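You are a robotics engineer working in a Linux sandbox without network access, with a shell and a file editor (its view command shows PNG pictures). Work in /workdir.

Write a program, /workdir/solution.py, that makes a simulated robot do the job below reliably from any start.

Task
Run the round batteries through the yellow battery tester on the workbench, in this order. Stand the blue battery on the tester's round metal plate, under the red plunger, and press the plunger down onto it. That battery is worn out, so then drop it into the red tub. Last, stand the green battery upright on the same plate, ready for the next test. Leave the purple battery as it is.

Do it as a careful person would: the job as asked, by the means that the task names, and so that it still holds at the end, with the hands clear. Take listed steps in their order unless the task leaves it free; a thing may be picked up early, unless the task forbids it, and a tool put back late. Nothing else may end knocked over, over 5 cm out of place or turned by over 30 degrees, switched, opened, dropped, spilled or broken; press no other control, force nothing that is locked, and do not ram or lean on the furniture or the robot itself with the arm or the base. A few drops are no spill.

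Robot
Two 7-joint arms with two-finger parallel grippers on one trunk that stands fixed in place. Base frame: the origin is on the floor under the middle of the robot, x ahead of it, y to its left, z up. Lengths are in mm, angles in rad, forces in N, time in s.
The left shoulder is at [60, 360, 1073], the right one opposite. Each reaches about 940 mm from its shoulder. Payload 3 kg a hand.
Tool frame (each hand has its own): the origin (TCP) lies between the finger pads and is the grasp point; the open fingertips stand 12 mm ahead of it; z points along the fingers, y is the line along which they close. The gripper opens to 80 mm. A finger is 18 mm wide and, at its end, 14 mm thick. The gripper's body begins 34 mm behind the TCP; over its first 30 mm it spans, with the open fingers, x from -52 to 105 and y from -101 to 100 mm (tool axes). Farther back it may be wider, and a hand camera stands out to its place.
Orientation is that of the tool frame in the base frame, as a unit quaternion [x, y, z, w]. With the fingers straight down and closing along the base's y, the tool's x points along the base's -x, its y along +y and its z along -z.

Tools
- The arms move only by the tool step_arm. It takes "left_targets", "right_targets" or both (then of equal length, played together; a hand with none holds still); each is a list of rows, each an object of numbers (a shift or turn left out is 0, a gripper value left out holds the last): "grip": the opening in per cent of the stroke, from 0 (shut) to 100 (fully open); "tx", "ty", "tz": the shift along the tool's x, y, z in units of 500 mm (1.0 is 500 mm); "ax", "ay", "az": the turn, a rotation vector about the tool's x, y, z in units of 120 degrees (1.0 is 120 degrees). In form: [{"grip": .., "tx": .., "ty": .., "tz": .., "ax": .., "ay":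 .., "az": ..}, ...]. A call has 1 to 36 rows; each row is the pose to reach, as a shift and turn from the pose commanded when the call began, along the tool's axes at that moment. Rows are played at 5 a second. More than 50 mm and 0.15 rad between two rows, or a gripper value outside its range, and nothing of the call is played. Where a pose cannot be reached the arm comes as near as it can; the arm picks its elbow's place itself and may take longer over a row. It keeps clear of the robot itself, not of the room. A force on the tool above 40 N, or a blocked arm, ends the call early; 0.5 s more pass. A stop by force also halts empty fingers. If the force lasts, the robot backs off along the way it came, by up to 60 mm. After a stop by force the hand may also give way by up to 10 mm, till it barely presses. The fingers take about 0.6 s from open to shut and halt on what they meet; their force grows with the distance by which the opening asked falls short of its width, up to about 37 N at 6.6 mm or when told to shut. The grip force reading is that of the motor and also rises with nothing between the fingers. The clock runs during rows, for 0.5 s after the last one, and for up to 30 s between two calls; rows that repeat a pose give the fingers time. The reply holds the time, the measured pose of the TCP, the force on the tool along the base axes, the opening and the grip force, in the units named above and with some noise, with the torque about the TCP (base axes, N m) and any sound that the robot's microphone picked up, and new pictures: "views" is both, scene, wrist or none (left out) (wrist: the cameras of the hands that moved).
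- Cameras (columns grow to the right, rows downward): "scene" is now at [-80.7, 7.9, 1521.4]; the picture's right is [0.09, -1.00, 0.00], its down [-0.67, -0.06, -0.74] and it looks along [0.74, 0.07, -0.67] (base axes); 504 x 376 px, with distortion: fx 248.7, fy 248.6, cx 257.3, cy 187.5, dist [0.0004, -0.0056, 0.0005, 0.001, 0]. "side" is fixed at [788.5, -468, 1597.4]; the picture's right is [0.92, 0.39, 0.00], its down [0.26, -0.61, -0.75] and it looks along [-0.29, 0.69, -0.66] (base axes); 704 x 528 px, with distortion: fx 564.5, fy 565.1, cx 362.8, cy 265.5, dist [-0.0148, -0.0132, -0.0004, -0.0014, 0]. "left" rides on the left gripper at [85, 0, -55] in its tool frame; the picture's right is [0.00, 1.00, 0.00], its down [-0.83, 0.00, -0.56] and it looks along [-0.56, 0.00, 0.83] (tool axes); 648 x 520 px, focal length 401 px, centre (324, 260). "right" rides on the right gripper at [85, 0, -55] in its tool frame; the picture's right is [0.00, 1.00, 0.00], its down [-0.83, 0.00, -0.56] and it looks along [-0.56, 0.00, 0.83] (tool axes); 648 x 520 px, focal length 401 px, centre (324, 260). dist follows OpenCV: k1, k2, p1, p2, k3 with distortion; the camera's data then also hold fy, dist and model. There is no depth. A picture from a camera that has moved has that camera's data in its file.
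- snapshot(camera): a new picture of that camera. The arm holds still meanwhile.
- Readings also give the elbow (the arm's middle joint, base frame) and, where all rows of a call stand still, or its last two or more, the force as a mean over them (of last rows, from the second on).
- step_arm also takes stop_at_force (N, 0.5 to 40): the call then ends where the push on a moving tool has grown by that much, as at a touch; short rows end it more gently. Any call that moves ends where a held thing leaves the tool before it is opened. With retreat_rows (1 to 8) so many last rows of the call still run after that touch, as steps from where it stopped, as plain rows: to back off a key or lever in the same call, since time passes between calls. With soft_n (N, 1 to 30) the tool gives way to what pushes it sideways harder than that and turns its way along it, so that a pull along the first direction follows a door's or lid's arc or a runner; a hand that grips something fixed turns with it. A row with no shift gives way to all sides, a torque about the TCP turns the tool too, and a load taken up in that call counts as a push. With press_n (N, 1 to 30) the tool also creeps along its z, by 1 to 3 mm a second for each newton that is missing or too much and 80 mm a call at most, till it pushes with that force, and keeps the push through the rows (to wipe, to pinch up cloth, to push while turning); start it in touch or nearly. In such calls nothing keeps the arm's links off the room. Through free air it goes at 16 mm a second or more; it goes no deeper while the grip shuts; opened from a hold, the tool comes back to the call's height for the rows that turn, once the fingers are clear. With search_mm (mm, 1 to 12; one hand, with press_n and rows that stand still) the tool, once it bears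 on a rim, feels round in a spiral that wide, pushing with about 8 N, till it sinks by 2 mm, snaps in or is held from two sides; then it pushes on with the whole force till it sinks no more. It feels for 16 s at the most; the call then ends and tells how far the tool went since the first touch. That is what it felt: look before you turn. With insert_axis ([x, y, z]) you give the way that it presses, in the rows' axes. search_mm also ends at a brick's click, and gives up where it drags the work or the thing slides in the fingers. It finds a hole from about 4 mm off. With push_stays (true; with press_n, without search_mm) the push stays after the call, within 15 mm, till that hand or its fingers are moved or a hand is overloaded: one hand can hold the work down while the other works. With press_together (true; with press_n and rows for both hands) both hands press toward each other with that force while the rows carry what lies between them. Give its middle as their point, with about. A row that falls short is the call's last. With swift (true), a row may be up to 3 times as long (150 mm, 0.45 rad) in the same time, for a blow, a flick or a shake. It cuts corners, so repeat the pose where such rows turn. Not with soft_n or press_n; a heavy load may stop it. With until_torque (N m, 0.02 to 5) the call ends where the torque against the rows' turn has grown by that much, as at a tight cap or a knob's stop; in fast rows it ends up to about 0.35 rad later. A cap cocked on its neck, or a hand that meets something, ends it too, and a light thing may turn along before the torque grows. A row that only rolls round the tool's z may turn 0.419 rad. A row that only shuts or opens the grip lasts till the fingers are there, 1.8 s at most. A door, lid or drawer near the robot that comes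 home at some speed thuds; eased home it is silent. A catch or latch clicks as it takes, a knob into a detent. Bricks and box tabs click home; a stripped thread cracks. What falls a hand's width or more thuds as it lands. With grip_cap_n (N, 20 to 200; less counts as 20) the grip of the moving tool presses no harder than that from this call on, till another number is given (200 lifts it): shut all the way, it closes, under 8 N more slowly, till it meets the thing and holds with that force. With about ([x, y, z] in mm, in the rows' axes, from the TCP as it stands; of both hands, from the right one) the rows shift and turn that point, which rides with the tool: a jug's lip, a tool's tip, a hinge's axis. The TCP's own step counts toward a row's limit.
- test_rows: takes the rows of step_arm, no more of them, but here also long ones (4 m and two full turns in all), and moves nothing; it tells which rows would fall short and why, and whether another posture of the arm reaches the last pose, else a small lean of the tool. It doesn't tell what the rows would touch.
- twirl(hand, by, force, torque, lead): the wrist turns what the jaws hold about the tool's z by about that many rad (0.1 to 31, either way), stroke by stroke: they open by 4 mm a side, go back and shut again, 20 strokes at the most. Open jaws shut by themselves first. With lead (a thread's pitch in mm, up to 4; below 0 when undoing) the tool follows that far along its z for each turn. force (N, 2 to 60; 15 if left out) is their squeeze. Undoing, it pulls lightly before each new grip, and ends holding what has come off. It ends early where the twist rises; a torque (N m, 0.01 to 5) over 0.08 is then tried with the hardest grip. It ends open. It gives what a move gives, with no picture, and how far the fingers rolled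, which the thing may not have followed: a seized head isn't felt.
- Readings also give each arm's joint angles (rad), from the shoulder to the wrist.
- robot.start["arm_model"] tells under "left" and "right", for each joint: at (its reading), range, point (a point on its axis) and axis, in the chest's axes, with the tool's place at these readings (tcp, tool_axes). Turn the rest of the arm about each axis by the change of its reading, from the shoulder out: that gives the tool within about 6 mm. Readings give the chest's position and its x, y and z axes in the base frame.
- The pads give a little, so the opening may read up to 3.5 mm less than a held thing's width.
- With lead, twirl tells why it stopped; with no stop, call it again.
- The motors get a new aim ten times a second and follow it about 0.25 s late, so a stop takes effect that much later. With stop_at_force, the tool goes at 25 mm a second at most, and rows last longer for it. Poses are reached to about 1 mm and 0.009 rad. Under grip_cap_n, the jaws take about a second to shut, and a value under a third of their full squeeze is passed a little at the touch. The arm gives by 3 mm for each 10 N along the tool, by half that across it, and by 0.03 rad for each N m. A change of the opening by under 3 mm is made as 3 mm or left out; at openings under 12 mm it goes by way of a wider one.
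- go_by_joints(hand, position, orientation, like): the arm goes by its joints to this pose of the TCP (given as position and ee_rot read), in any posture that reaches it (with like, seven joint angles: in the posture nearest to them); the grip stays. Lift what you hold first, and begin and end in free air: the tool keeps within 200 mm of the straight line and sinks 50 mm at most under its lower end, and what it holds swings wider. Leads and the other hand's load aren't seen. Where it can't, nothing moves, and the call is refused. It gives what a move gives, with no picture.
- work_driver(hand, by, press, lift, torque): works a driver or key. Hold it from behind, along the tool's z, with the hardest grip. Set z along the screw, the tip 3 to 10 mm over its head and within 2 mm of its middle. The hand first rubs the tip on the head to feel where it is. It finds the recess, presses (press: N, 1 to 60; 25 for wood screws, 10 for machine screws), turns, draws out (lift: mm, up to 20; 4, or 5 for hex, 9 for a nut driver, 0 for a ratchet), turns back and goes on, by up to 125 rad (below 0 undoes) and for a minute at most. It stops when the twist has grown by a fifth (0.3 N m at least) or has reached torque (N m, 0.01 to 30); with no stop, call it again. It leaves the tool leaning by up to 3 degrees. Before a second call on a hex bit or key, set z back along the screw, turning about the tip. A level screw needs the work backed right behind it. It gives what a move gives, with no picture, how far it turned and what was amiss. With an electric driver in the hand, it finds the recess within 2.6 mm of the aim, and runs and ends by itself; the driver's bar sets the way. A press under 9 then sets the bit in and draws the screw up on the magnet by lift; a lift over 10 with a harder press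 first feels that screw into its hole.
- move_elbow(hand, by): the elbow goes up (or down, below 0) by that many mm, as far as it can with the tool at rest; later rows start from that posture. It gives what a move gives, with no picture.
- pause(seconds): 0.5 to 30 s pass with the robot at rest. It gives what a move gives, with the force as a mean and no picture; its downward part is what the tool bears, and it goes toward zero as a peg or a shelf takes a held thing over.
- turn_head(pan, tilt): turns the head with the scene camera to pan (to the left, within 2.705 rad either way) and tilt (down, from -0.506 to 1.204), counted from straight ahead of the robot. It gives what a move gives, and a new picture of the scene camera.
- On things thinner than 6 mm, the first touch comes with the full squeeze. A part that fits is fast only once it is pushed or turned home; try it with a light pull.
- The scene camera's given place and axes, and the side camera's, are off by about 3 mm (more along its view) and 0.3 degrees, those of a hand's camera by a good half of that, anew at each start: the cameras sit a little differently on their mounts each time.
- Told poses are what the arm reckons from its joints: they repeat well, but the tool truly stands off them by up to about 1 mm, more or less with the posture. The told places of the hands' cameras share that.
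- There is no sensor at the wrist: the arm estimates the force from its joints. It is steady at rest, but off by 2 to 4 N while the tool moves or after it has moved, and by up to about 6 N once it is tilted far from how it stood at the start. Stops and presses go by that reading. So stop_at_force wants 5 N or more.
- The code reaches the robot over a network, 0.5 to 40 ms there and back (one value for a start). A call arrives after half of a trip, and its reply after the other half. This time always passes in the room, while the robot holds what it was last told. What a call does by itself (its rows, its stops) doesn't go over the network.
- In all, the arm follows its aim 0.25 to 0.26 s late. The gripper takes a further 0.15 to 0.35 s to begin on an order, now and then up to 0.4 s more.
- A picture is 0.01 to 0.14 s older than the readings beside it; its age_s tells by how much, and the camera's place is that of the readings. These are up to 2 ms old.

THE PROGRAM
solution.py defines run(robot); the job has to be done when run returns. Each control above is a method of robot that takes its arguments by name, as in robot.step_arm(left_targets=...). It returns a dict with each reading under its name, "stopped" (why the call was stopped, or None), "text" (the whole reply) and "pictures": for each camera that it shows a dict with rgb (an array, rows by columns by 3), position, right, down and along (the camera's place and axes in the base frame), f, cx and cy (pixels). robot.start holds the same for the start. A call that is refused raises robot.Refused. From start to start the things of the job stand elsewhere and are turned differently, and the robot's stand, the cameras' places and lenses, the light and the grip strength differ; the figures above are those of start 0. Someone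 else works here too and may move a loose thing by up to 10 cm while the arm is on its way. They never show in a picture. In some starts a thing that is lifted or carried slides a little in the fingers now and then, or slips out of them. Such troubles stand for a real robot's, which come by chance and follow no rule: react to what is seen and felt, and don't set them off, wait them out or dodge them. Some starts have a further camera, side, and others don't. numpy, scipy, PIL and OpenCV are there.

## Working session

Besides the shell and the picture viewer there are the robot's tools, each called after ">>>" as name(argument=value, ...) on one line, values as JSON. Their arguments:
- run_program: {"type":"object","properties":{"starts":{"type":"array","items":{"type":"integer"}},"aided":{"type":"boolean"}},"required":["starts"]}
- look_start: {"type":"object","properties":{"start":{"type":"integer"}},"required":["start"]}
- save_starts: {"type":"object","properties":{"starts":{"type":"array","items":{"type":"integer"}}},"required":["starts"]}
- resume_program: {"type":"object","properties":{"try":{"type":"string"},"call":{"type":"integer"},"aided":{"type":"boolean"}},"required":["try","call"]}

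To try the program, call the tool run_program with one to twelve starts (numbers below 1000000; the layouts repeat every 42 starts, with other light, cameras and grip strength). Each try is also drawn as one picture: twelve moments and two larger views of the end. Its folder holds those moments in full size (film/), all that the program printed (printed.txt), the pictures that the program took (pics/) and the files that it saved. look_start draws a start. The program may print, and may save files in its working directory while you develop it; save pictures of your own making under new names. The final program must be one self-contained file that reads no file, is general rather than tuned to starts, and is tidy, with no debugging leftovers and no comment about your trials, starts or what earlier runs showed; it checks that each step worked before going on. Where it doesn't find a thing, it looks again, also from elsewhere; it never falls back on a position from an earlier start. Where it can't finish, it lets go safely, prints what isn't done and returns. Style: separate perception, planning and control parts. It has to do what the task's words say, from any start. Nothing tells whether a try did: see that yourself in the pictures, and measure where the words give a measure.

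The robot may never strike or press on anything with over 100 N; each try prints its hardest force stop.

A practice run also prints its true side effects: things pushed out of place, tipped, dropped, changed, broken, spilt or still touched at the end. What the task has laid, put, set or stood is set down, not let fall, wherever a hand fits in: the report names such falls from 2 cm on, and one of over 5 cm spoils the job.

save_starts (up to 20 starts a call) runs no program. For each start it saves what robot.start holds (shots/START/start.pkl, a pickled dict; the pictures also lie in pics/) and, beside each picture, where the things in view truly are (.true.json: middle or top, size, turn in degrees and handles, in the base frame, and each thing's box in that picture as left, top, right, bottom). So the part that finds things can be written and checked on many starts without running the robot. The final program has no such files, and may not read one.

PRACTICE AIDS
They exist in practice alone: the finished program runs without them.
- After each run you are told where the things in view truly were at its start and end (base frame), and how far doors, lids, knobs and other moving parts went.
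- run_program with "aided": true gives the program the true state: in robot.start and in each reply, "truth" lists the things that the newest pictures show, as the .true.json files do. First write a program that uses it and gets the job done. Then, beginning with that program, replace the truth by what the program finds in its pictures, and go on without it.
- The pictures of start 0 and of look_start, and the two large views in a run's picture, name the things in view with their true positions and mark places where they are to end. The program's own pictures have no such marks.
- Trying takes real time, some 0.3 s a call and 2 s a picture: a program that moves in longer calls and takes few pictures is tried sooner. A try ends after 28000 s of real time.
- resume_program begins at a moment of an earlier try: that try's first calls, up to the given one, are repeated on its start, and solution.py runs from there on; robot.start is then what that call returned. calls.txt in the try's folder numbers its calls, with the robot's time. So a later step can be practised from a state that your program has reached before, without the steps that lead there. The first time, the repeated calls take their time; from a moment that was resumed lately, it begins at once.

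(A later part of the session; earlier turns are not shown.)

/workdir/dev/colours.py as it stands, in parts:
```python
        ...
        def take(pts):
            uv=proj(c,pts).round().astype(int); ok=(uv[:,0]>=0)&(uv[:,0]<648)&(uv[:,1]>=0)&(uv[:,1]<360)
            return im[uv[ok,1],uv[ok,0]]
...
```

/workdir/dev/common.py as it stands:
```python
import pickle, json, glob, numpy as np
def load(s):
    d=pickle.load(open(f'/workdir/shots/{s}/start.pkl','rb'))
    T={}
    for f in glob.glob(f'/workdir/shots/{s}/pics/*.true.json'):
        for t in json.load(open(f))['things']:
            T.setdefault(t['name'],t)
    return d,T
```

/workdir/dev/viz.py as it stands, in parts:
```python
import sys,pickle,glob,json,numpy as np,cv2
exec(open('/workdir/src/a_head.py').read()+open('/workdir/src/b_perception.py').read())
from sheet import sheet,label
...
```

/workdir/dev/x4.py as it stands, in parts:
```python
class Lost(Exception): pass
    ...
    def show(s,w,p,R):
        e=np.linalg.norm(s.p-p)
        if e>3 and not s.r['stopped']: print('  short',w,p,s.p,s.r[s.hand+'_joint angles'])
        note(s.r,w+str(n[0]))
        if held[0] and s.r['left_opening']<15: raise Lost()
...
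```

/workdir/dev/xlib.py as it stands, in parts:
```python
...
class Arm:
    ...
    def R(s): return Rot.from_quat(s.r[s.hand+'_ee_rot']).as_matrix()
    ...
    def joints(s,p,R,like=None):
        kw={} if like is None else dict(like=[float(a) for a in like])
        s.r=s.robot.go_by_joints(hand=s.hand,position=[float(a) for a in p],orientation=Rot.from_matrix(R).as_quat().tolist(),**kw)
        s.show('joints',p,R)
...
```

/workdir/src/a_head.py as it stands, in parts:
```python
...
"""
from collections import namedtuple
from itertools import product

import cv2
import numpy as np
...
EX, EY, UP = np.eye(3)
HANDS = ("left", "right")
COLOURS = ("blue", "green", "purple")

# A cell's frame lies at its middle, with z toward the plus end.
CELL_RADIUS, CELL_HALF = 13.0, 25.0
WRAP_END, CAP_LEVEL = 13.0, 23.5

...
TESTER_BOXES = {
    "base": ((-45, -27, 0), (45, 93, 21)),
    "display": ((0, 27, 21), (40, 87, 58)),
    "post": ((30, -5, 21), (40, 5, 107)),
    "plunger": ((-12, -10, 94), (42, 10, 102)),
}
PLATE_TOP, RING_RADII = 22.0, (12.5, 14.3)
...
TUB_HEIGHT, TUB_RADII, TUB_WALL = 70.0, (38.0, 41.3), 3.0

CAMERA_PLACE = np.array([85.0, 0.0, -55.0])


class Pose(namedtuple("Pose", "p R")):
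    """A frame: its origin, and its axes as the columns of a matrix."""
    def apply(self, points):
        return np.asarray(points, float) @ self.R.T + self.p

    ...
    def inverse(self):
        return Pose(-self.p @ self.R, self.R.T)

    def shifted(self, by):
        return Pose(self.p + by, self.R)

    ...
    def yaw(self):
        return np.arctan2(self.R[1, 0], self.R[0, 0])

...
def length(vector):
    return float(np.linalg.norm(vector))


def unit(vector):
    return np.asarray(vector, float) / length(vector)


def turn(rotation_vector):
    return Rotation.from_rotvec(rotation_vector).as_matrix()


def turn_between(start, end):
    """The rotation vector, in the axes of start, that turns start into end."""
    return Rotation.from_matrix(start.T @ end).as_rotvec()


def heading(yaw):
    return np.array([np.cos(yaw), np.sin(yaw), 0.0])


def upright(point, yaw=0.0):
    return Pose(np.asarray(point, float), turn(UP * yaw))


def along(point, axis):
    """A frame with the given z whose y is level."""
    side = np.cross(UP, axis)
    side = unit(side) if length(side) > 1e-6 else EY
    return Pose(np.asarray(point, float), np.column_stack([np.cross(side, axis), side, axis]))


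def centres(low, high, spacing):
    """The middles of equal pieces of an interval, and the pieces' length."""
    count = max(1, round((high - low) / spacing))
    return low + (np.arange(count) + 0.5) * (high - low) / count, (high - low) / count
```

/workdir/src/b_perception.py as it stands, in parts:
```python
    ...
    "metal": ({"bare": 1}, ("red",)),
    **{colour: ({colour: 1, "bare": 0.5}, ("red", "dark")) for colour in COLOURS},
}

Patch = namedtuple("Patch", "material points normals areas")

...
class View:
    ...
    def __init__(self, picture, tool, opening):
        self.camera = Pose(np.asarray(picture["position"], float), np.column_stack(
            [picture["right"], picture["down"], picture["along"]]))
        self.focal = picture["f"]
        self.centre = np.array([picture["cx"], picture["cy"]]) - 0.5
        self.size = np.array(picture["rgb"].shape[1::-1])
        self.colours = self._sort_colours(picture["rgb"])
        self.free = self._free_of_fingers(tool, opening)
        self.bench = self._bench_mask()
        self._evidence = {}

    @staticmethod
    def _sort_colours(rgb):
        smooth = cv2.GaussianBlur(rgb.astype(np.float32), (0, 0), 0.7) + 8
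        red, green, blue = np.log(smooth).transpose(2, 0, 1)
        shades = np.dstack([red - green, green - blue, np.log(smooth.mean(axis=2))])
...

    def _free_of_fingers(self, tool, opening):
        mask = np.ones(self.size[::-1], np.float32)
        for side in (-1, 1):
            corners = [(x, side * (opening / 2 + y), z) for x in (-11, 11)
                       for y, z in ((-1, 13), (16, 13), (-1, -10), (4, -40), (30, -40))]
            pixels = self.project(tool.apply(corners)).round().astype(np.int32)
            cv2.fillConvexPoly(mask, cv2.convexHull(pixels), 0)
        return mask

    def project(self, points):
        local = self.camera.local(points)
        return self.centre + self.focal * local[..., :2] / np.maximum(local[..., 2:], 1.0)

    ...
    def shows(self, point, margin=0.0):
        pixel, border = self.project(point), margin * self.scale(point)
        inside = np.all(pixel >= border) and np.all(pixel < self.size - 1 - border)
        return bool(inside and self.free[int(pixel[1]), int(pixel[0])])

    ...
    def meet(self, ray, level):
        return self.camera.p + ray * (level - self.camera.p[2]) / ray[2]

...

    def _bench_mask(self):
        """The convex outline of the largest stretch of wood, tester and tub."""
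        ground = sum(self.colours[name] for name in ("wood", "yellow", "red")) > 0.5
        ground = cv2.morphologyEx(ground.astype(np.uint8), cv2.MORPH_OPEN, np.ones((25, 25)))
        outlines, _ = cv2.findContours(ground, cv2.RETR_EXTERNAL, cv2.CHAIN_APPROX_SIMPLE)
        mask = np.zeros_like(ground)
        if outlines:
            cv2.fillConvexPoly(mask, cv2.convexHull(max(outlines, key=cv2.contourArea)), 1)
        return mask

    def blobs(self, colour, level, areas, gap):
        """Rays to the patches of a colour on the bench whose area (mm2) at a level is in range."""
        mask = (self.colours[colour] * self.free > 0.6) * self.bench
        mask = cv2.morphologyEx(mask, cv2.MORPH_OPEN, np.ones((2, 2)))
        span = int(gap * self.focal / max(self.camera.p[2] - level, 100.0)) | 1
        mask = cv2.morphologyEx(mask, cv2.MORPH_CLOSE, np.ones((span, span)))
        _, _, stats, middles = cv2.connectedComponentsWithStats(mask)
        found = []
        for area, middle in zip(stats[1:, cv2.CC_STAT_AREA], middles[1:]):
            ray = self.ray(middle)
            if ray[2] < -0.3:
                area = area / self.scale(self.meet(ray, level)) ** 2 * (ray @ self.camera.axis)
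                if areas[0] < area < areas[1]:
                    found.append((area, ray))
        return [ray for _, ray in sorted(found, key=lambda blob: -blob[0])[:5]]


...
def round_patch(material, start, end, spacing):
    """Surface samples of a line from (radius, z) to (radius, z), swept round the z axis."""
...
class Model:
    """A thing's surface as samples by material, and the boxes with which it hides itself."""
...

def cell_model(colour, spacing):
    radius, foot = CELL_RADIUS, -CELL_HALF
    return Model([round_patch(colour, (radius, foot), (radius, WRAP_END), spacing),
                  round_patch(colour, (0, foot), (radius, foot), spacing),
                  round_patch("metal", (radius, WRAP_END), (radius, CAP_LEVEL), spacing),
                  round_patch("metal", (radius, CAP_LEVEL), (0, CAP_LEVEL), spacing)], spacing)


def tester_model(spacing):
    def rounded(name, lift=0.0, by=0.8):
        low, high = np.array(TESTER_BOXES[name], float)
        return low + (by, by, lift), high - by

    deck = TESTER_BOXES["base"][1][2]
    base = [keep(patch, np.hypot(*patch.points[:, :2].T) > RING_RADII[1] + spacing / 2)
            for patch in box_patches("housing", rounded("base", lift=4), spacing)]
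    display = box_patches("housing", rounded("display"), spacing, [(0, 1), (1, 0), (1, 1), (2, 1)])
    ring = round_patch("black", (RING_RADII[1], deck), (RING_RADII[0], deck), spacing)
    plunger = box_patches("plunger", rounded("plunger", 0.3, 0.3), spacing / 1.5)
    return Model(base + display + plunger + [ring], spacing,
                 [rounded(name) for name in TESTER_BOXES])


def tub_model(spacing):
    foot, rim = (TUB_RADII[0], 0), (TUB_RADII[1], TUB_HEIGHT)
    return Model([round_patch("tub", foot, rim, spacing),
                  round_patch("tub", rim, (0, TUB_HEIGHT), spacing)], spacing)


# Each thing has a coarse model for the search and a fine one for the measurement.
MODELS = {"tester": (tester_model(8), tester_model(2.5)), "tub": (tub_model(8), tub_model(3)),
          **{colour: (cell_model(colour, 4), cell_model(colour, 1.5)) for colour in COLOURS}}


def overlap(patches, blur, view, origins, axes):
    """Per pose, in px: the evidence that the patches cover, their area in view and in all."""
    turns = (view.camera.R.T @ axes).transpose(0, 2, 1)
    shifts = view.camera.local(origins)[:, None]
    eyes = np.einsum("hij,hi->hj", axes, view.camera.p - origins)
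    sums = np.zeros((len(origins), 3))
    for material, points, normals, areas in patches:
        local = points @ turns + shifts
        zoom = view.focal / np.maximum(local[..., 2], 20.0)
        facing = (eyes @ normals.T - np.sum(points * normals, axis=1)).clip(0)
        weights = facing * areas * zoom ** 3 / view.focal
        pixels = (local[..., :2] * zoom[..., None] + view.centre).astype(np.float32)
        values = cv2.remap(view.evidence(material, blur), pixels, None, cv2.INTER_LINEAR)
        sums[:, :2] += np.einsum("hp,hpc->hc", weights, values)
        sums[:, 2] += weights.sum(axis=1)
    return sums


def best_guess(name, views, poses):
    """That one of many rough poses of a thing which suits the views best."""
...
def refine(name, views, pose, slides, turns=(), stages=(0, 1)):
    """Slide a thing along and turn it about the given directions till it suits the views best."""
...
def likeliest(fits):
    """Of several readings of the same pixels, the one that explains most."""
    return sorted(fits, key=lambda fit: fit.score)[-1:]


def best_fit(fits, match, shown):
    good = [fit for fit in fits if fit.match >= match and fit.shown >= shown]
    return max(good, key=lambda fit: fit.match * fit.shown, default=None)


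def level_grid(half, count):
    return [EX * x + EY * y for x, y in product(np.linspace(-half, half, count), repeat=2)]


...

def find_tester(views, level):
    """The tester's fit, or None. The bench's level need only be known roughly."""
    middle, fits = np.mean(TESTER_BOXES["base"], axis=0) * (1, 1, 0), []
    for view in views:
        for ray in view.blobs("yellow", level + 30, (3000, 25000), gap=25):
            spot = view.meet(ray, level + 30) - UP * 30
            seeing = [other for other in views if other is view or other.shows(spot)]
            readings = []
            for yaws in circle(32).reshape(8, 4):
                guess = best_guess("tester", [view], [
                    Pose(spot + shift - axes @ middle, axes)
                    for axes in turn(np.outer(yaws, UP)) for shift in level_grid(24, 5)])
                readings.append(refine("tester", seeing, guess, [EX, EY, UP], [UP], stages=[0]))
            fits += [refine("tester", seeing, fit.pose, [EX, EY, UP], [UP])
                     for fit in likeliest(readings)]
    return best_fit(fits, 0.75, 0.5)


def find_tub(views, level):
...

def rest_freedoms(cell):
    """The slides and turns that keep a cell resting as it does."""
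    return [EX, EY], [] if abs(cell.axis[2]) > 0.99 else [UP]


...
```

```bash
cd /workdir; python3 - <<'E'
s=open('src/a_head.py').read()
s=s.replace('''from collections import namedtuple
from itertools import product
''','''from collections import namedtuple
from functools import lru_cache
from itertools import combinations, islice, product
''')
s=s.replace('''COLOURS = ("blue", "green", "purple")
''','''COLOURS = ("blue", "green", "purple")

# The usual height of a workbench. The true one is measured from the tester.
ROUGH_LEVEL = 900.0
''')
s=s.replace('''CAMERA_PLACE = np.array([85.0, 0.0, -55.0])
''','''CAMERA_PLACE = np.array([85.0, 0.0, -55.0])
''')
s=s.replace('''def centres(low''','''def bearing(vector):
    return np.arctan2(vector[1], vector[0])


def level_distance(one, other):
    return length(one[:2] - other[:2])


def circle(count):
    return np.linspace(0, 2 * np.pi, count, endpoint=False)


def level_grid(half, count):
    return [EX * x + EY * y for x, y in product(np.linspace(-half, half, count), repeat=2)]


def centres(low''')
s=s.replace('''        return np.arctan2(self.R[1, 0], self.R[0, 0])''','''        return bearing(self.R[:, 0])''')
open('src/a_head.py','w').write(s)

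s=open('src/b_perception.py').read()
a=s.index('def level_grid('); b=s.index('def find_tester(')
s=s[:a]+s[b:]
s=s.replace('''    **{colour: ({colour: 1, "bare": 0.5}, ("red", "dark")) for colour in COLOURS},
''','''    **{colour: ({colour: 1, "bare": 0.5}, ("red", "dark")) for colour in COLOURS},
    "held metal": ({"bare": 1}, ()),
    "held wrap": ({"blue": 1, "green": 1, "bare": 0.5}, ()),
''')
a=s.index('    def _free_of_fingers('); b=s.index('    def project(')
s=s[:a]+'''    def hide(self, points):
        """Leave out the pixels that something with these corners takes up."""
        pixels = self.project(points).round().astype(np.int32)
        cv2.fillConvexPoly(self.free, cv2.convexHull(pixels), 0)
        self._evidence = {}

'''+s[b:]
s=s.replace('''        self.free = self._free_of_fingers(tool, opening)
        self.bench = self._bench_mask()
        self._evidence = {}
''','''        self.bench = self._bench_mask()
        self.tool, self.free, self._evidence = tool, np.ones(self.bench.shape, np.float32), {}
        for side in (-1, 1):
            self.hide(tool.apply([
                (x, side * (opening / 2 + y), z) for x in (-11, 11)
                for y, z in ((-1, 13), (16, 13), (-1, -10), (4, -40), (30, -40))]))
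''')
a=s.index('    def _bench_mask('); b=s.index('    def blobs(')
bm=s[a:b]; s=s[:a]+s[b:]
s=s.replace('    def hide(self',bm+'    def hide(self')
a=s.index('def cell_model('); b=s.index('def tester_model(')
s=s[:a]+'''def cell_model(wrap, metal, spacing):
    radius, foot = CELL_RADIUS, -CELL_HALF
    return Model([round_patch(wrap, (radius, foot), (radius, WRAP_END), spacing),
                  round_patch(wrap, (0, foot), (radius, foot), spacing),
                  round_patch(metal, (radius, WRAP_END), (radius, CAP_LEVEL), spacing),
                  round_patch(metal, (radius, CAP_LEVEL), (0, CAP_LEVEL), spacing)], spacing)


'''+s[b:]
a=s.index('MODELS = {'); b=s.index('def overlap(')
s=s[:a]+'''MODELS = {
    "tester": [tester_model(spacing) for spacing in (8, 2.5)],
    "tub": [tub_model(spacing) for spacing in (8, 3)],
    "held": [cell_model("held wrap", "held metal", spacing) for spacing in (3, 1.2)],
    **{colour: [cell_model(colour, "metal", spacing) for spacing in (4, 1.5)]
       for colour in COLOURS},
}


'''+s[b:]
a=s.index('def rest_freedoms(')
s=s[:a]+'''def is_standing(cell):
    return cell.tilt < 0.05


def refine_resting(colour, views, cell):
    """Refine a cell's place and, unless it stands on an end, its heading."""
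    return refine(colour, views, cell, [EX, EY], [] if abs(cell.axis[2]) > 0.99 else [UP])


def cell_rays(colour, view, world):
    return view.blobs(colour, world.level + 20, (60, 2200), gap=12)


def find_cell(colour, views, world):
    """The fit of a cell that stands or lies on the bench, the tester or in the tub, or None."""
    rests = ([UP], CELL_HALF), ([-UP], CELL_HALF), ([heading(a) for a in circle(16)], CELL_RADIUS)
    fits = []
    for view in views:
        for ray in cell_rays(colour, view, world):
            readings = []
            for floor, (axes, height) in product(world.floors(), rests):
                spot = view.meet(ray, floor + 16) - UP * 16
                if world.floor_under(spot) == floor:
                    guess = best_guess(colour, [view], [
                        along(spot + shift + UP * height, axis)
                        for axis in axes for shift in level_grid(15, 5)])
                    readings.append(refine_resting(colour, [view], guess))
            fits += likeliest(readings)
    return best_fit(fits, 0.6, 0.6)


def crossings(colour, views, world):
    """The points near the bench at which two views both show a patch of a colour."""
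    for one, other in combinations(views, 2):
        for ray, cross in product(cell_rays(colour, one, world), cell_rays(colour, other, world)):
            near, far = np.linalg.lstsq(np.column_stack([ray, -cross]),
                                        other.camera.p - one.camera.p, rcond=None)[0]
            ends = one.camera.p + near * ray, other.camera.p + far * cross
            point = np.mean(ends, axis=0)
            if length(ends[0] - ends[1]) < 15 and -10 < point[2] - world.level < 90:
                yield point


def measure_cell(colour, views, world):
    """The fit of a cell in any attitude, from views that see it from different sides, or None."""
    resting = [refine_resting(colour, views, fit.pose)
               for fit in (find_cell(colour, [view], world) for view in views) if fit]
    starts = [fit.pose for fit in likeliest(resting)]
    for point, pitches in product(crossings(colour, views, world), ((0.4, 0.9), (1.3, 1.8, 2.3))):
        axes = [np.sin(pitch) * heading(yaw) + np.cos(pitch) * UP
                for pitch in pitches for yaw in circle(16)]
        starts.append(best_guess(colour, views, [
            along(point + 5 * axis + shift + UP * rise, axis)
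            for axis in axes for shift in level_grid(6, 3) for rise in (-10, -3)]))
    leaning = [refine(colour, views, start, [EX, EY, UP], start.R.T[:2]) for start in starts]
    leaning = [fit._replace(score=fit.score * 0.93, pose=along(fit.pose.p, fit.pose.axis))
               for fit in leaning]
    return best_fit(likeliest(resting + leaning), 0.5, 0.4)


def measure_hold(view, load):
    """How a cell sits in the fingers (its pose in the tool's frame), or None if it doesn't show."""
    slid = refine("held", [view], view.tool @ load, view.tool.R.T)
    turned = refine("held", [view], slid.pose, view.tool.R.T, [view.tool.R[:, 1]])
    fit = turned if turned.score > 1.12 * slid.score else slid
    return view.tool.inverse() @ fit.pose if fit.match > 0.6 else None


def find_in_tub(view, tub):
    """The fit of a blue cell that stands or lies in the tub, or None."""
    floor = tub.p + UP * TUB_WALL
    if not view.shows(floor) or view.ray(view.project(floor))[2] > -0.9:
        return None
    guess = best_guess("held", [view], [
        along(floor + shift + UP * height, axis)
        for axis, height in [(UP, CELL_HALF)] + [(heading(a), CELL_RADIUS) for a in circle(12)]
        for shift in level_grid(24, 9) if length(shift) < 26])
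    return best_fit([refine_resting("held", [view], guess)], 0.4, 0.5)


class World:
    """What is known of the bench and the things on it."""

    def __init__(self):
        self.level = ROUGH_LEVEL
        self.poses = {}
        self.last_places = {}

    def floors(self):
        return self.level, self.level + PLATE_TOP, self.level + TUB_WALL

    def over_tester(self, point):
        low, high = np.array(TESTER_BOXES["base"])[:, :2]
        local = self.poses["tester"].local(point)[:2] if "tester" in self.poses else np.inf
        return bool(np.all((low < local) & (local < high)))

    def over_tub(self, point):
        return "tub" in self.poses and level_distance(point, self.poses["tub"].p) < TUB_RADII[0]

    def floor_under(self, point):
        return self.floors()[1 if self.over_tester(point) else 2 if self.over_tub(point) else 0]

    def forget(self, name):
        if name in self.poses:
            self.last_places[name] = self.poses.pop(name).p

    def observe(self, views, names):
        """Measure those of the named things that the views show, and tell which they are."""
        seen = set()
        for name in names:
            fit = self._follow(name, views) or self._find(name, views)
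            if fit:
                seen.add(name)
                self.poses[name] = fit.pose
                if name == "tester":
                    self.level = fit.pose.p[2]
        return seen

    def _follow(self, name, views):
        """The fit of a thing that is still about where it was."""
        pose = self.poses.get(name)
        views = [view for view in views if pose and view.shows(pose.p + UP * 10)]
        if not views:
            return None
        if name == "tester":
            return best_fit([refine(name, views, pose, [EX, EY, UP], [UP])], 0.8, 0.5)
        if name == "tub":
            pose = upright([*pose.p[:2], self.level])
            return best_fit([refine(name, views, pose, [EX, EY])], 0.8, 0.5)
        if is_standing(pose):
            pose = Pose(np.array([*pose.p[:2], self.floor_under(pose.p) + CELL_HALF]), pose.R)
        least = 0.5 if self.over_tester(pose.p) else 0.7
        return best_fit([refine_resting(name, views, pose)], least, 0.5)

    def _find(self, name, views):
        if name == "tester":
            return find_tester(views, self.level)
        if name == "tub":
            return find_tub(views, self.level)
        fit = find_cell(name, views, self)
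        if fit is None and name == "blue" and name not in self.poses and "tub" in self.poses:
            return find_in_tub(views[0], self.poses["tub"])
        return fit
'''
open('src/b_perception.py','w').write(s)
E
cat > src/c_planning.py <<'E'


# ======================================================================================
# Planning
# ======================================================================================

# The hand holds a cell from the side, leaning, so that both fit under the plunger.
USUAL_LEAN = np.radians(57)
# Seen from the tester's front, the hand comes in at this angle, between display and post.
ENTRY_ANGLE = np.radians(37)
NARROW, WIDE = 38.0, 64.0
MARGINS = (6.0, 4.0, 2.0)
FINGERTIP = np.array([-9.0, 0.0, 12.0])

# lean: from the cell's axis; height: of the TCP over the cell's foot; back: behind its axis.
Grasp = namedtuple("Grasp", "lean height back camera_up")
USUAL_GRASPS = [Grasp(USUAL_LEAN, 35, 3, True), Grasp(np.radians(64), 37, 5, True)]
OTHER_GRASPS = [Grasp(np.radians(lean), height, 4 * np.sin(np.radians(lean)), camera_up)
                for height in (30, 20, 41, 10) for camera_up in (True, False)
                for lean in (90, 75, 105, 45, 120, 25, 135, 155, 0, 180)]

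# path: the way in, up to the grasp; out: the way out; ahead: the way on to the cell's goal.
Pick = namedtuple("Pick", "hand opening path out ahead")


def tool_axes(yaw, lean, camera_up=True):
    """The tool's axes when it points along a heading and leans that far from straight down."""
    z = np.sin(lean) * heading(yaw) - np.cos(lean) * UP
    x = (np.cos(lean) * heading(yaw) + np.sin(lean) * UP) * (1 if camera_up else -1)
    return np.column_stack([x, np.cross(z, x), z])


def tool_yaw(pose):
    """The heading for which tool_axes, with the camera up, has the same closing direction."""
    return bearing(np.cross(UP, pose.R[:, 1]))


def grasp_pose(grasp, roll):
    """The tool's pose in the frame of the cell."""
    return Pose(UP * (grasp.height - CELL_HALF) - grasp.back * heading(roll),
                tool_axes(roll, grasp.lean, grasp.camera_up))


def holding(load, point, axes):
    """The tool's pose with these axes that puts the middle of its load at a point."""
    return Pose(point - axes @ load.p, axes)


def between(start, end, step, swing):
    """Even steps, no longer than step (mm) and swing (rad), from one pose to another."""
    rotation = turn_between(start.R, end.R)
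    count = int(np.ceil(max(length(end.p - start.p) / step, length(rotation) / swing, 1)))
    return [Pose(start.p + share * (end.p - start.p), start.R @ turn(share * rotation))
            for share in np.arange(1, count + 1) / count]


def sampled(path, step=10.0, swing=0.1):
    return [pose for leg in zip(path, path[1:]) for pose in between(*leg, step, swing)]


def box_skin(low, high, spacing):
    """Points on a box, each with a radius of nought."""
    lines = [np.linspace(a, b, int(np.ceil(abs(b - a) / spacing)) + 1) for a, b in zip(low, high)]
    points = np.array(list(product(*lines, [0.0])))
    return points[np.any((points[:, :3] == low) | (points[:, :3] == high), axis=1)]


@lru_cache(maxsize=None)
def hand_body(opening):
    """The hand as points and balls (x, y, z, radius), with every place the wrist may take."""
    parts = [box_skin((-9, side * (opening / 2 + inner), low), (9, side * (opening / 2 + outer), top), 5)
             for side in (-1, 1)
             for inner, outer, low, top in ((0, 14, -8, 12), (0, 20, -22, -12), (2, 26, -36, -26))]
    parts += [box_skin((-17, -101, -44), (17, 101, -36), 9),
              box_skin((-28, -101, -95), (28, 101, -50), 16),
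              box_skin((-52, -25, -95), (-22, 25, -45), 10),
              box_skin(CAMERA_PLACE - 13, CAMERA_PLACE + 13, 13),
              [(0, 0, z, 45) for z in (-120, -160, -200)],
              [(*(88 * heading(angle) - 207 * UP), 52) for angle in circle(16)]]
    return np.vstack(parts)


def cell_body(load, shrink=0.0):
    """A held cell as points in the tool's frame."""
    points = load.apply([heading(angle) * (CELL_RADIUS - shrink) + UP * z for angle in circle(12)
                         for z in np.linspace(shrink - CELL_HALF, CELL_HALF - shrink, 7)])
    return np.column_stack([points, np.zeros(len(points))])


def laden_body(opening, load):
    body = hand_body(round(opening))
    return np.vstack([body, cell_body(load)]) if load else body


def distances(name, points):
    """How far points, given in a thing's frame, lie outside that thing."""
    if name == "tester":
        return np.min([np.linalg.norm(np.maximum(low - points, points - high).clip(0), axis=1)
                       for low, high in TESTER_BOXES.values()], axis=0)
    radii, z = np.hypot(points[:, 0], points[:, 1]), points[:, 2]
    if name == "tub":
        wall = np.interp(z, (0, TUB_HEIGHT), TUB_RADII) - TUB_WALL / 2
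        return np.hypot((np.abs(radii - wall) - TUB_WALL / 2).clip(0), (z - TUB_HEIGHT).clip(0))
    return np.hypot((radii - CELL_RADIUS).clip(0), (np.abs(z) - CELL_HALF).clip(0))


class Chain:
    """An arm's joints as the robot describes them."""

    def __init__(self, start, hand):
        model = start["arm_model"][hand]
        chest = Pose(np.array(start["chest position"]), np.transpose(start["chest axes"]))
        self.zero = np.array(model["at"])
        self.low, self.high = np.transpose(model["range"]) + [[0.1], [-0.1]]
        self.low[3] = max(self.low[3], 0.65)  # the elbow stays bent
        self.middle, self.half = (self.high + self.low) / 2, (self.high - self.low) / 2
        self.points, self.axes = chest.apply(model["point"]), np.array(model["axis"]) @ chest.R.T
        self.tool = chest @ Pose(np.array(model["tcp"]), np.transpose(model["tool_axes"]))
        self.shoulder = self.points[0]
        self.seeds = np.array([(0.3, 0.4, elbow, 1.6, forearm, 0.6, roll) for elbow, forearm, roll
                               in product((-0.7, 0.7), (-2.2, -1, 0, 1, 2.2), (-2.5, -0.8, 0.9))])

    def forward(self, postures):
        """Per posture: the TCP, the tool's axes, and a point on and the direction of each joint."""
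        turns, shifts = np.tile(np.eye(3), (len(postures), 1, 1)), np.zeros((len(postures), 3))
        points, axes = [], []
        for point, axis, angles in zip(self.points, self.axes, (postures - self.zero).T):
            points.append(turns @ point + shifts)
            axes.append(turns @ axis)
            turns = turns @ turn(np.outer(angles, axis))
            shifts = points[-1] - turns @ point
        return (turns @ self.tool.p + shifts, turns @ self.tool.R,
                np.stack(points, axis=1), np.stack(axes, axis=1))

    def solve(self, postures, pose, rounds):
        """Bring postures to a pose of the tool; also tell which got there, with the elbow up."""
        for _ in range(rounds):
            tcps, turns, points, axes = self.forward(postures)
            errors = np.hstack([(pose.p - tcps) / 300, Rotation.from_matrix(
                pose.R @ turns.transpose(0, 2, 1)).as_rotvec()])[..., None]
            effects = np.dstack([np.cross(axes, tcps[:, None] - points) / 300, axes])
            jacobians = effects.transpose(0, 2, 1)
            ease = -0.15 * ((postures - self.middle) / self.half)[..., None] ** 3
            steps = (ease + effects @ np.linalg.solve(
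                jacobians @ effects + 1e-3 * np.eye(6), errors - jacobians @ ease))[..., 0]
            steps /= np.maximum(np.abs(steps).max(axis=1, keepdims=True) / 0.4, 1)
            postures = np.clip(postures + steps, self.low, self.high)
        there = np.linalg.norm(errors[..., 0], axis=1) < 0.015
        return postures, there & (points[:, 3, 2] > self.shoulder[2])

    def postures(self, path, step=60.0):
        """Postures at a path's start from which the arm can follow it, the easiest first."""
        if any(length(pose.p - 200 * pose.axis - self.shoulder) > 810 for pose in path):
            return []
        first, good = self.solve(self.seeds, path[0], 30)
        first = now = first[good]
        strain = np.zeros(len(first))
        for pose in sampled(path, step, 0.3):
            if len(now):
                now, good = self.solve(now, pose, 7)
                strain += np.sum(((now - self.middle) / self.half) ** 4, axis=1)
                first, now, strain = first[good], now[good], strain[good]
        return list(first[np.argsort(strain)])


class Planner:
    """Ways for the hands that are clear of the known things and within reach."""

    def __init__(self, world, start):
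        self.world = world
        self.chains = {hand: Chain(start, hand) for hand in HANDS}

    # ---- room and reach

    def clearance(self, body, poses, things, floor):
        """The least gap between a body in these poses and the things or a floor over the bench."""
        points = np.concatenate([pose.apply(body[:, :3]) for pose in poses])
        gaps = [points[:, 2] - self.world.level - floor]
        gaps += [distances(name, pose.local(points)) for name, pose in things.items()]
        return np.min(np.min(gaps, axis=0) - np.tile(body[:, 3], len(poses)))

    def is_clear(self, body, path, things, margin):
        """Whether a body keeps a margin from the things, and off the bench, along a path."""
        floor = 1.5 - margin
        return (self.clearance(body, path[-1:], things, floor) >= margin
                and self.clearance(body, sampled(path[:1] + path), things, floor) >= margin)

    def others(self, colour):
        return {name: pose for name, pose in self.world.poses.items() if name != colour}

    def reaches(self, hand, path):
        return bool(self.chains[hand].postures(path))

    def easy_yaw(self, hand, point):
        """The heading from which a hand best comes at a point."""
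        natural = bearing(point - self.chains[hand].shoulder)
        if "tester" not in self.world.poses:
            return natural
        entry = self.world.poses["tester"].yaw + ENTRY_ANGLE
        if self.world.over_tester(point):
            return entry
        return natural + np.clip(bearing(heading(entry - natural)) / 3, -0.4, 0.4)

    def hands_for(self, point):
        return sorted(HANDS, key=lambda hand: length(point - self.chains[hand].shoulder))

    # ---- free moves

    def route(self, start, goal, body):
        """The lowest way from one pose to another with room to spare."""
        def room(poses):
            return self.clearance(body, poses, self.world.poses, floor=20)

        needed = min(15.0, room([start]) - 0.5, room([goal]) - 0.5)
        for height in self.world.level + np.array([0, 100, 135, 170, 210]):
            corners = [pose.shifted(UP * (height - pose.p[2]))
                       for pose in (start, goal) if pose.p[2] < height - 5]
            if room(sampled([start] + corners + [goal], step=15)) >= needed:
                break
        return corners + [goal]

    def aloft(self, pose):
        """A pose over the given one, high enough for a move by the joints."""
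        straighten = turn(np.cross(pose.axis, -UP) * 0.45)
        return Pose(np.array([*pose.p[:2], max(pose.p[2], self.world.level + 235)]),
                    straighten @ pose.R)

    def escape(self, pose, body):
        """The roomiest way out of a tight place."""
        back = -pose.axis * (1, 1, 0)
        ways = [[UP * 70], [back * 85, back * 85 + UP * 70], [pose.axis * -100]]
        paths = [[pose.shifted(by) for by in way] for way in ways]
        return max(paths, key=lambda path: min(5.0, self.clearance(
            body, sampled([pose] + path)[1:], self.world.poses, floor=-5)))

    def rest_pose(self, hand, pose):
        """Beside the bench, out of the other arm's way, with the hand turned as little as can be."""
        shoulder = self.chains[hand].shoulder
        place = np.array([shoulder[0] + 360, shoulder[1] * 1.25, self.world.level + 330])
        camera_up = pose.R[:, 0] @ (UP + unit(pose.p - shoulder)) > 0
        return Pose(place, tool_axes(0.0, 0.3 * camera_up, camera_up))

    def lookout(self, hand, point, yaw, distance, body):
        """A pose from which the hand's camera looks at a point along a heading, or None."""
        for lean, away in product((USUAL_LEAN, 0.84), (distance, distance + 50)):
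            camera, axes = point - away * tool_axes(yaw, 0.58)[:, 2], tool_axes(yaw, lean)
            pose = Pose(camera - axes @ CAMERA_PLACE, axes)
            if self.is_clear(body, [pose], self.world.poses, 20) and self.reaches(hand, [pose]):
                return pose
        return None

    def search_points(self):
        """Points that cover the part of the bench within reach."""
        return [np.array([x, y, self.world.level]) for x in (720, 900)
                for y in (0, -280, 280, -540, 540)]

    # ---- putting down

    def placings(self, hand, paths, load, things):
        """Those ways of putting a held cell down that are clear and in reach, roomy ones first."""
        for margin in MARGINS:
            tight = []
            for path in paths:
                if not (self.is_clear(hand_body(NARROW), path, things, margin)
                        and self.is_clear(cell_body(load), path[:-1], things, margin)):
                    tight.append(path)
                elif self.reaches(hand, path):
                    yield path
            paths = tight

    def onto_plate(self, hand, load, things):
        """Ways to stand a held cell on the plate, coming in level under the plunger."""
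        tester, grip, paths = self.world.poses["tester"], load.inverse(), []
        if not (0.7 < np.pi - grip.tilt < 1.2 and grip.R[2, 0] > 0):
            return iter(())
        for angle in sorted(np.radians(np.arange(-60, 100, 5)), key=lambda a: abs(a - ENTRY_ANGLE)):
            back = -heading(tester.yaw + angle)
            end = upright(tester.p + UP * (PLATE_TOP + CELL_HALF),
                          tester.yaw + angle - tool_yaw(grip)) @ grip
            paths.append([end.shifted(back * out + UP * rise)
                          for out, rise in ((105, 45), (60, 10), (0, 10), (0, 0))])
        return self.placings(hand, paths, load, things)

    def into_tub(self, hand, load, things):
        """Ways to bring a held cell as deep into the tub as the hand allows."""
        tub, paths = self.world.poses["tub"], []
        easy = self.easy_yaw(hand, tub.p)
        for height, lean, swing, camera_up in product(
                (62, 68, 76, 90), (USUAL_LEAN, 0.5), (0, -0.4, 0.4, -0.8, 0.8), (True, False)):
            end = holding(load, tub.p + UP * height, tool_axes(easy + swing, lean, camera_up))
            over = end.shifted(UP * (TUB_HEIGHT + 50 - height))
            paths.append([over.shifted(-75 * heading(easy + swing) + UP * 10), over, end])
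        return self.placings(hand, paths, load, things)

    def onto_bench(self, hand, tool, load, things, spots):
        """Ways to stand, or else lay, a held cell on one of the spots; each with the cell's pose."""
        grip = load.inverse()
        for spot in spots:
            cells = [upright(spot + UP * CELL_HALF, yaw) for yaw in circle(12)]
            for yaw, side in product(circle(12), (-1, 1)):
                axis = heading(yaw)
                axes = np.column_stack([np.cross(side * np.cross(UP, axis), axis),
                                        side * np.cross(UP, axis), axis])
                cells.append(Pose(spot + UP * CELL_RADIUS, axes @ turn(-UP * bearing(grip.R[:, 1]) + UP * np.pi / 2)))
            ends = [cell @ grip for cell in cells]
            ends = sorted((end for end in ends if end.axis[2] < -0.4), key=lambda end: (
                not is_standing(end @ load), length(turn_between(tool.R, end.R))))
            paths = [[end.shifted(UP * 60), end.shifted(UP * 10), end] for end in ends]
            yield from self.placings(hand, paths, load, things)

    # ---- picking up

    def ways_to_grasp(self, cell, end, things, margin):
        """The finger opening and the ways in and out for a grasp, or None if there's no room."""
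        load, back = end.inverse() @ cell, -heading(tool_yaw(end))
        if end.axis @ back > 0:
            back = -back
        ways = [[end.axis * -130, end.axis * -60], [back * 105 + UP * 45, back * 60],
                [UP * 120, UP * 60]]
        for opening in (WIDE, NARROW):
            body = hand_body(opening)
            if not self.is_clear(body, [end], things, margin):
                continue
            for way in ways:
                path = [end.shifted(by) for by in way] + [end]
                if not (self.is_clear(body, path, things, margin)
                        and self.is_clear(body, path, {"cell": cell}, 2.0)):
                    continue
                for out in [UP * 45], [UP * 8, way[1] + UP * 8], [way[1]]:
                    out = [end.shifted(by) for by in out]
                    if (self.is_clear(hand_body(26), [end] + out, things, margin)
                            and self.is_clear(cell_body(load, 2), [end] + out, things, 0.1)):
                        return opening, path, out
        return None

    def picks(self, colour, cell, hands, grasps, goal=None):
        """Ways to pick a cell up, the easiest first; with a goal, those that lead straight to it."""
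        things = self.others(colour)
        for hand in hands:
            easy = tool_axes(self.easy_yaw(hand, cell.p), USUAL_LEAN)
            options = [(length(turn_between(easy, end.R)) + rank / len(grasps), grasp, end)
                       for rank, grasp in enumerate(grasps)
                       for end in (cell @ grasp_pose(grasp, roll) for roll in circle(48))
                       if end.axis[2] < -0.35]
            options.sort(key=lambda option: option[0])
            onward = {}
            for margin, (_, grasp, end) in product(MARGINS, options):
                if onward.get(grasp, True) is None:
                    continue
                way = self.ways_to_grasp(cell, end, things, margin)
                if way is None or not self.reaches(hand, way[1]):
                    continue
                if grasp not in onward:
                    onward[grasp] = next(goal(hand, end.inverse() @ cell, things), None) if goal else []
                if onward[grasp] is not None:
                    yield Pick(hand, *way, onward[grasp])

    # ---- pressing

    def presses(self, hand):
        """Ways to bring the shut fingertips onto the plunger, over the plate."""
        tester = self.world.poses["tester"]
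        top = tester.apply((3, 0, TESTER_BOXES["plunger"][1][2]))
        for lean, angle in product((0.79, 0.5), (0, 0.3, -0.3, 0.6, -0.6)):
            axes = tool_axes(tester.yaw + angle, lean)
            end = Pose(top - axes @ FINGERTIP, axes)
            path = [end.shifted(-55 * heading(tester.yaw + angle) + UP * 25), end.shifted(UP * 10)]
            if (self.is_clear(hand_body(0), path, self.world.poses, 5)
                    and self.reaches(hand, path + [end.shifted(-30 * UP)])):
                yield path + [end]
E
cat > dev/tp.py <<'E'
import sys,time,pickle,numpy as np
exec(''.join(open('/workdir/src/'+f).read() for f in('a_head.py','b_perception.py','c_planning.py')))
from common import load as ld
np.set_printoptions(suppress=True,precision=2,linewidth=170)
d,T=ld(0)
def mkworld(px,py,yaw=0):
    w=World(); t=upright((px,py,900),yaw); P=t.p
    w.poses={'tester':t,'tub':upright(P+(-80,203,0)),'blue':upright(P+(-100,-137,25)),'green':upright(P+(-100,-237,25)),'purple':upright(P+(140,-137,25))}
    return w,Planner(w,d)
def ds(p): return f"yaw{np.degrees(tool_yaw(p)):.0f} lean{180-np.degrees(p.tilt):.0f} z{p.p[2]-900:.0f}"
if __name__=='__main__':
  print(len(hand_body(38)))
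  for px,py in [(720,-33),(720,167),(770,17),(820,-33),(870,17),(870,117)]:
    w,pl=mkworld(px,py); t=time.time(); out=[]
    for c in('blue','green'):
      for hs in (['left'],['right']):
        p=next(pl.picks(c,w.poses[c],hs,USUAL_GRASPS,pl.onto_plate),None)
        out.append(f"{c} {hs[0]} "+('None' if not p else f"{p.opening} {ds(p.path[-1])} -> {ds(p.ahead[-1])} gap{pl.clearance(hand_body(38),sampled(p.ahead),pl.others(c),0):.1f}"))
    w.poses['blue']=upright((px,py,947))
    p=next(pl.picks('blue',w.poses['blue'],['left'],USUAL_GRASPS,pl.into_tub),None)
    out.append('regrasp '+('None' if not p else f"{p.opening} {ds(p.path[-1])} {len(p.out)} -> {ds(p.ahead[-1])}"))
    p=next(pl.presses('left'),None); out.append('press '+ds(p[-1]) if p else 'None')
    print(px,py,f'{time.time()-t:.1f}s','\n  '.join(out))
E
cd dev; python3 tp.py
```

```text
1057
720 -33 0.4s blue left 64.0 yaw-23 lean57 z35 -> yaw40 lean57 z57 gap5.6
  blue right 64.0 yaw7 lean57 z35 -> yaw40 lean57 z57 gap5.6
  green left 64.0 yaw-8 lean57 z35 -> yaw40 lean57 z57 gap5.6
  green right 64.0 yaw15 lean57 z35 -> yaw40 lean57 z57 gap5.6
  regrasp 64.0 yaw45 lean57 z57 2 -> yaw0 lean57 z100
  press yaw0 lean45 z117
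720 167 0.4s blue left 64.0 yaw-8 lean57 z35 -> yaw40 lean57 z57 gap5.6
  blue right 64.0 yaw7 lean57 z35 -> yaw40 lean57 z57 gap5.6
  green left 64.0 yaw-8 lean57 z35 -> yaw40 lean57 z57 gap5.6
  green right 64.0 yaw30 lean57 z35 -> yaw40 lean57 z57 gap5.6
  regrasp 64.0 yaw45 lean57 z57 2 -> yaw13 lean57 z100
  press yaw0 lean45 z117
770 17 0.4s blue left 64.0 yaw-15 lean57 z35 -> yaw40 lean57 z57 gap5.6
  blue right 64.0 yaw7 lean57 z35 -> yaw40 lean57 z57 gap5.6
  green left 64.0 yaw-8 lean57 z35 -> yaw40 lean57 z57 gap5.6
  green right 64.0 yaw23 lean57 z35 -> yaw40 lean57 z57 gap5.6
  regrasp 64.0 yaw45 lean57 z57 2 -> yaw4 lean57 z100
  press yaw0 lean45 z117
820 -33 0.5s blue left 64.0 yaw-15 lean57 z35 -> yaw35 lean57 z57 gap3.8
  blue right 64.0 yaw7 lean57 z35 -> yaw40 lean57 z57 gap5.6
  green left 64.0 yaw-8 lean57 z35 -> yaw35 lean57 z57 gap3.8
  green right 64.0 yaw15 lean57 z35 -> yaw40 lean57 z57 gap5.6
  regrasp 64.0 yaw37 lean64 z59 2 -> yaw2 lean57 z89
  press yaw0 lean45 z117
870 17 0.7s blue left 64.0 yaw-8 lean57 z35 -> yaw35 lean57 z57 gap3.8
  blue right 64.0 yaw7 lean57 z35 -> yaw40 lean57 z57 gap5.6
  green left 64.0 yaw-8 lean57 z35 -> yaw35 lean57 z57 gap3.8
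  green right 64.0 yaw23 lean57 z35 -> yaw40 lean57 z57 gap5.6
  regrasp 64.0 yaw30 lean64 z59 2 -> yaw5 lean57 z89
  press yaw0 lean45 z117
870 117 0.7s blue left 64.0 yaw-8 lean57 z35 -> yaw40 lean57 z57 gap5.6
  blue right None
  green left 64.0 yaw-8 lean57 z35 -> yaw40 lean57 z57 gap5.6
  green right None
  regrasp 64.0 yaw45 lean57 z57 2 -> yaw10 lean57 z100
  press yaw0 lean45 z117
```

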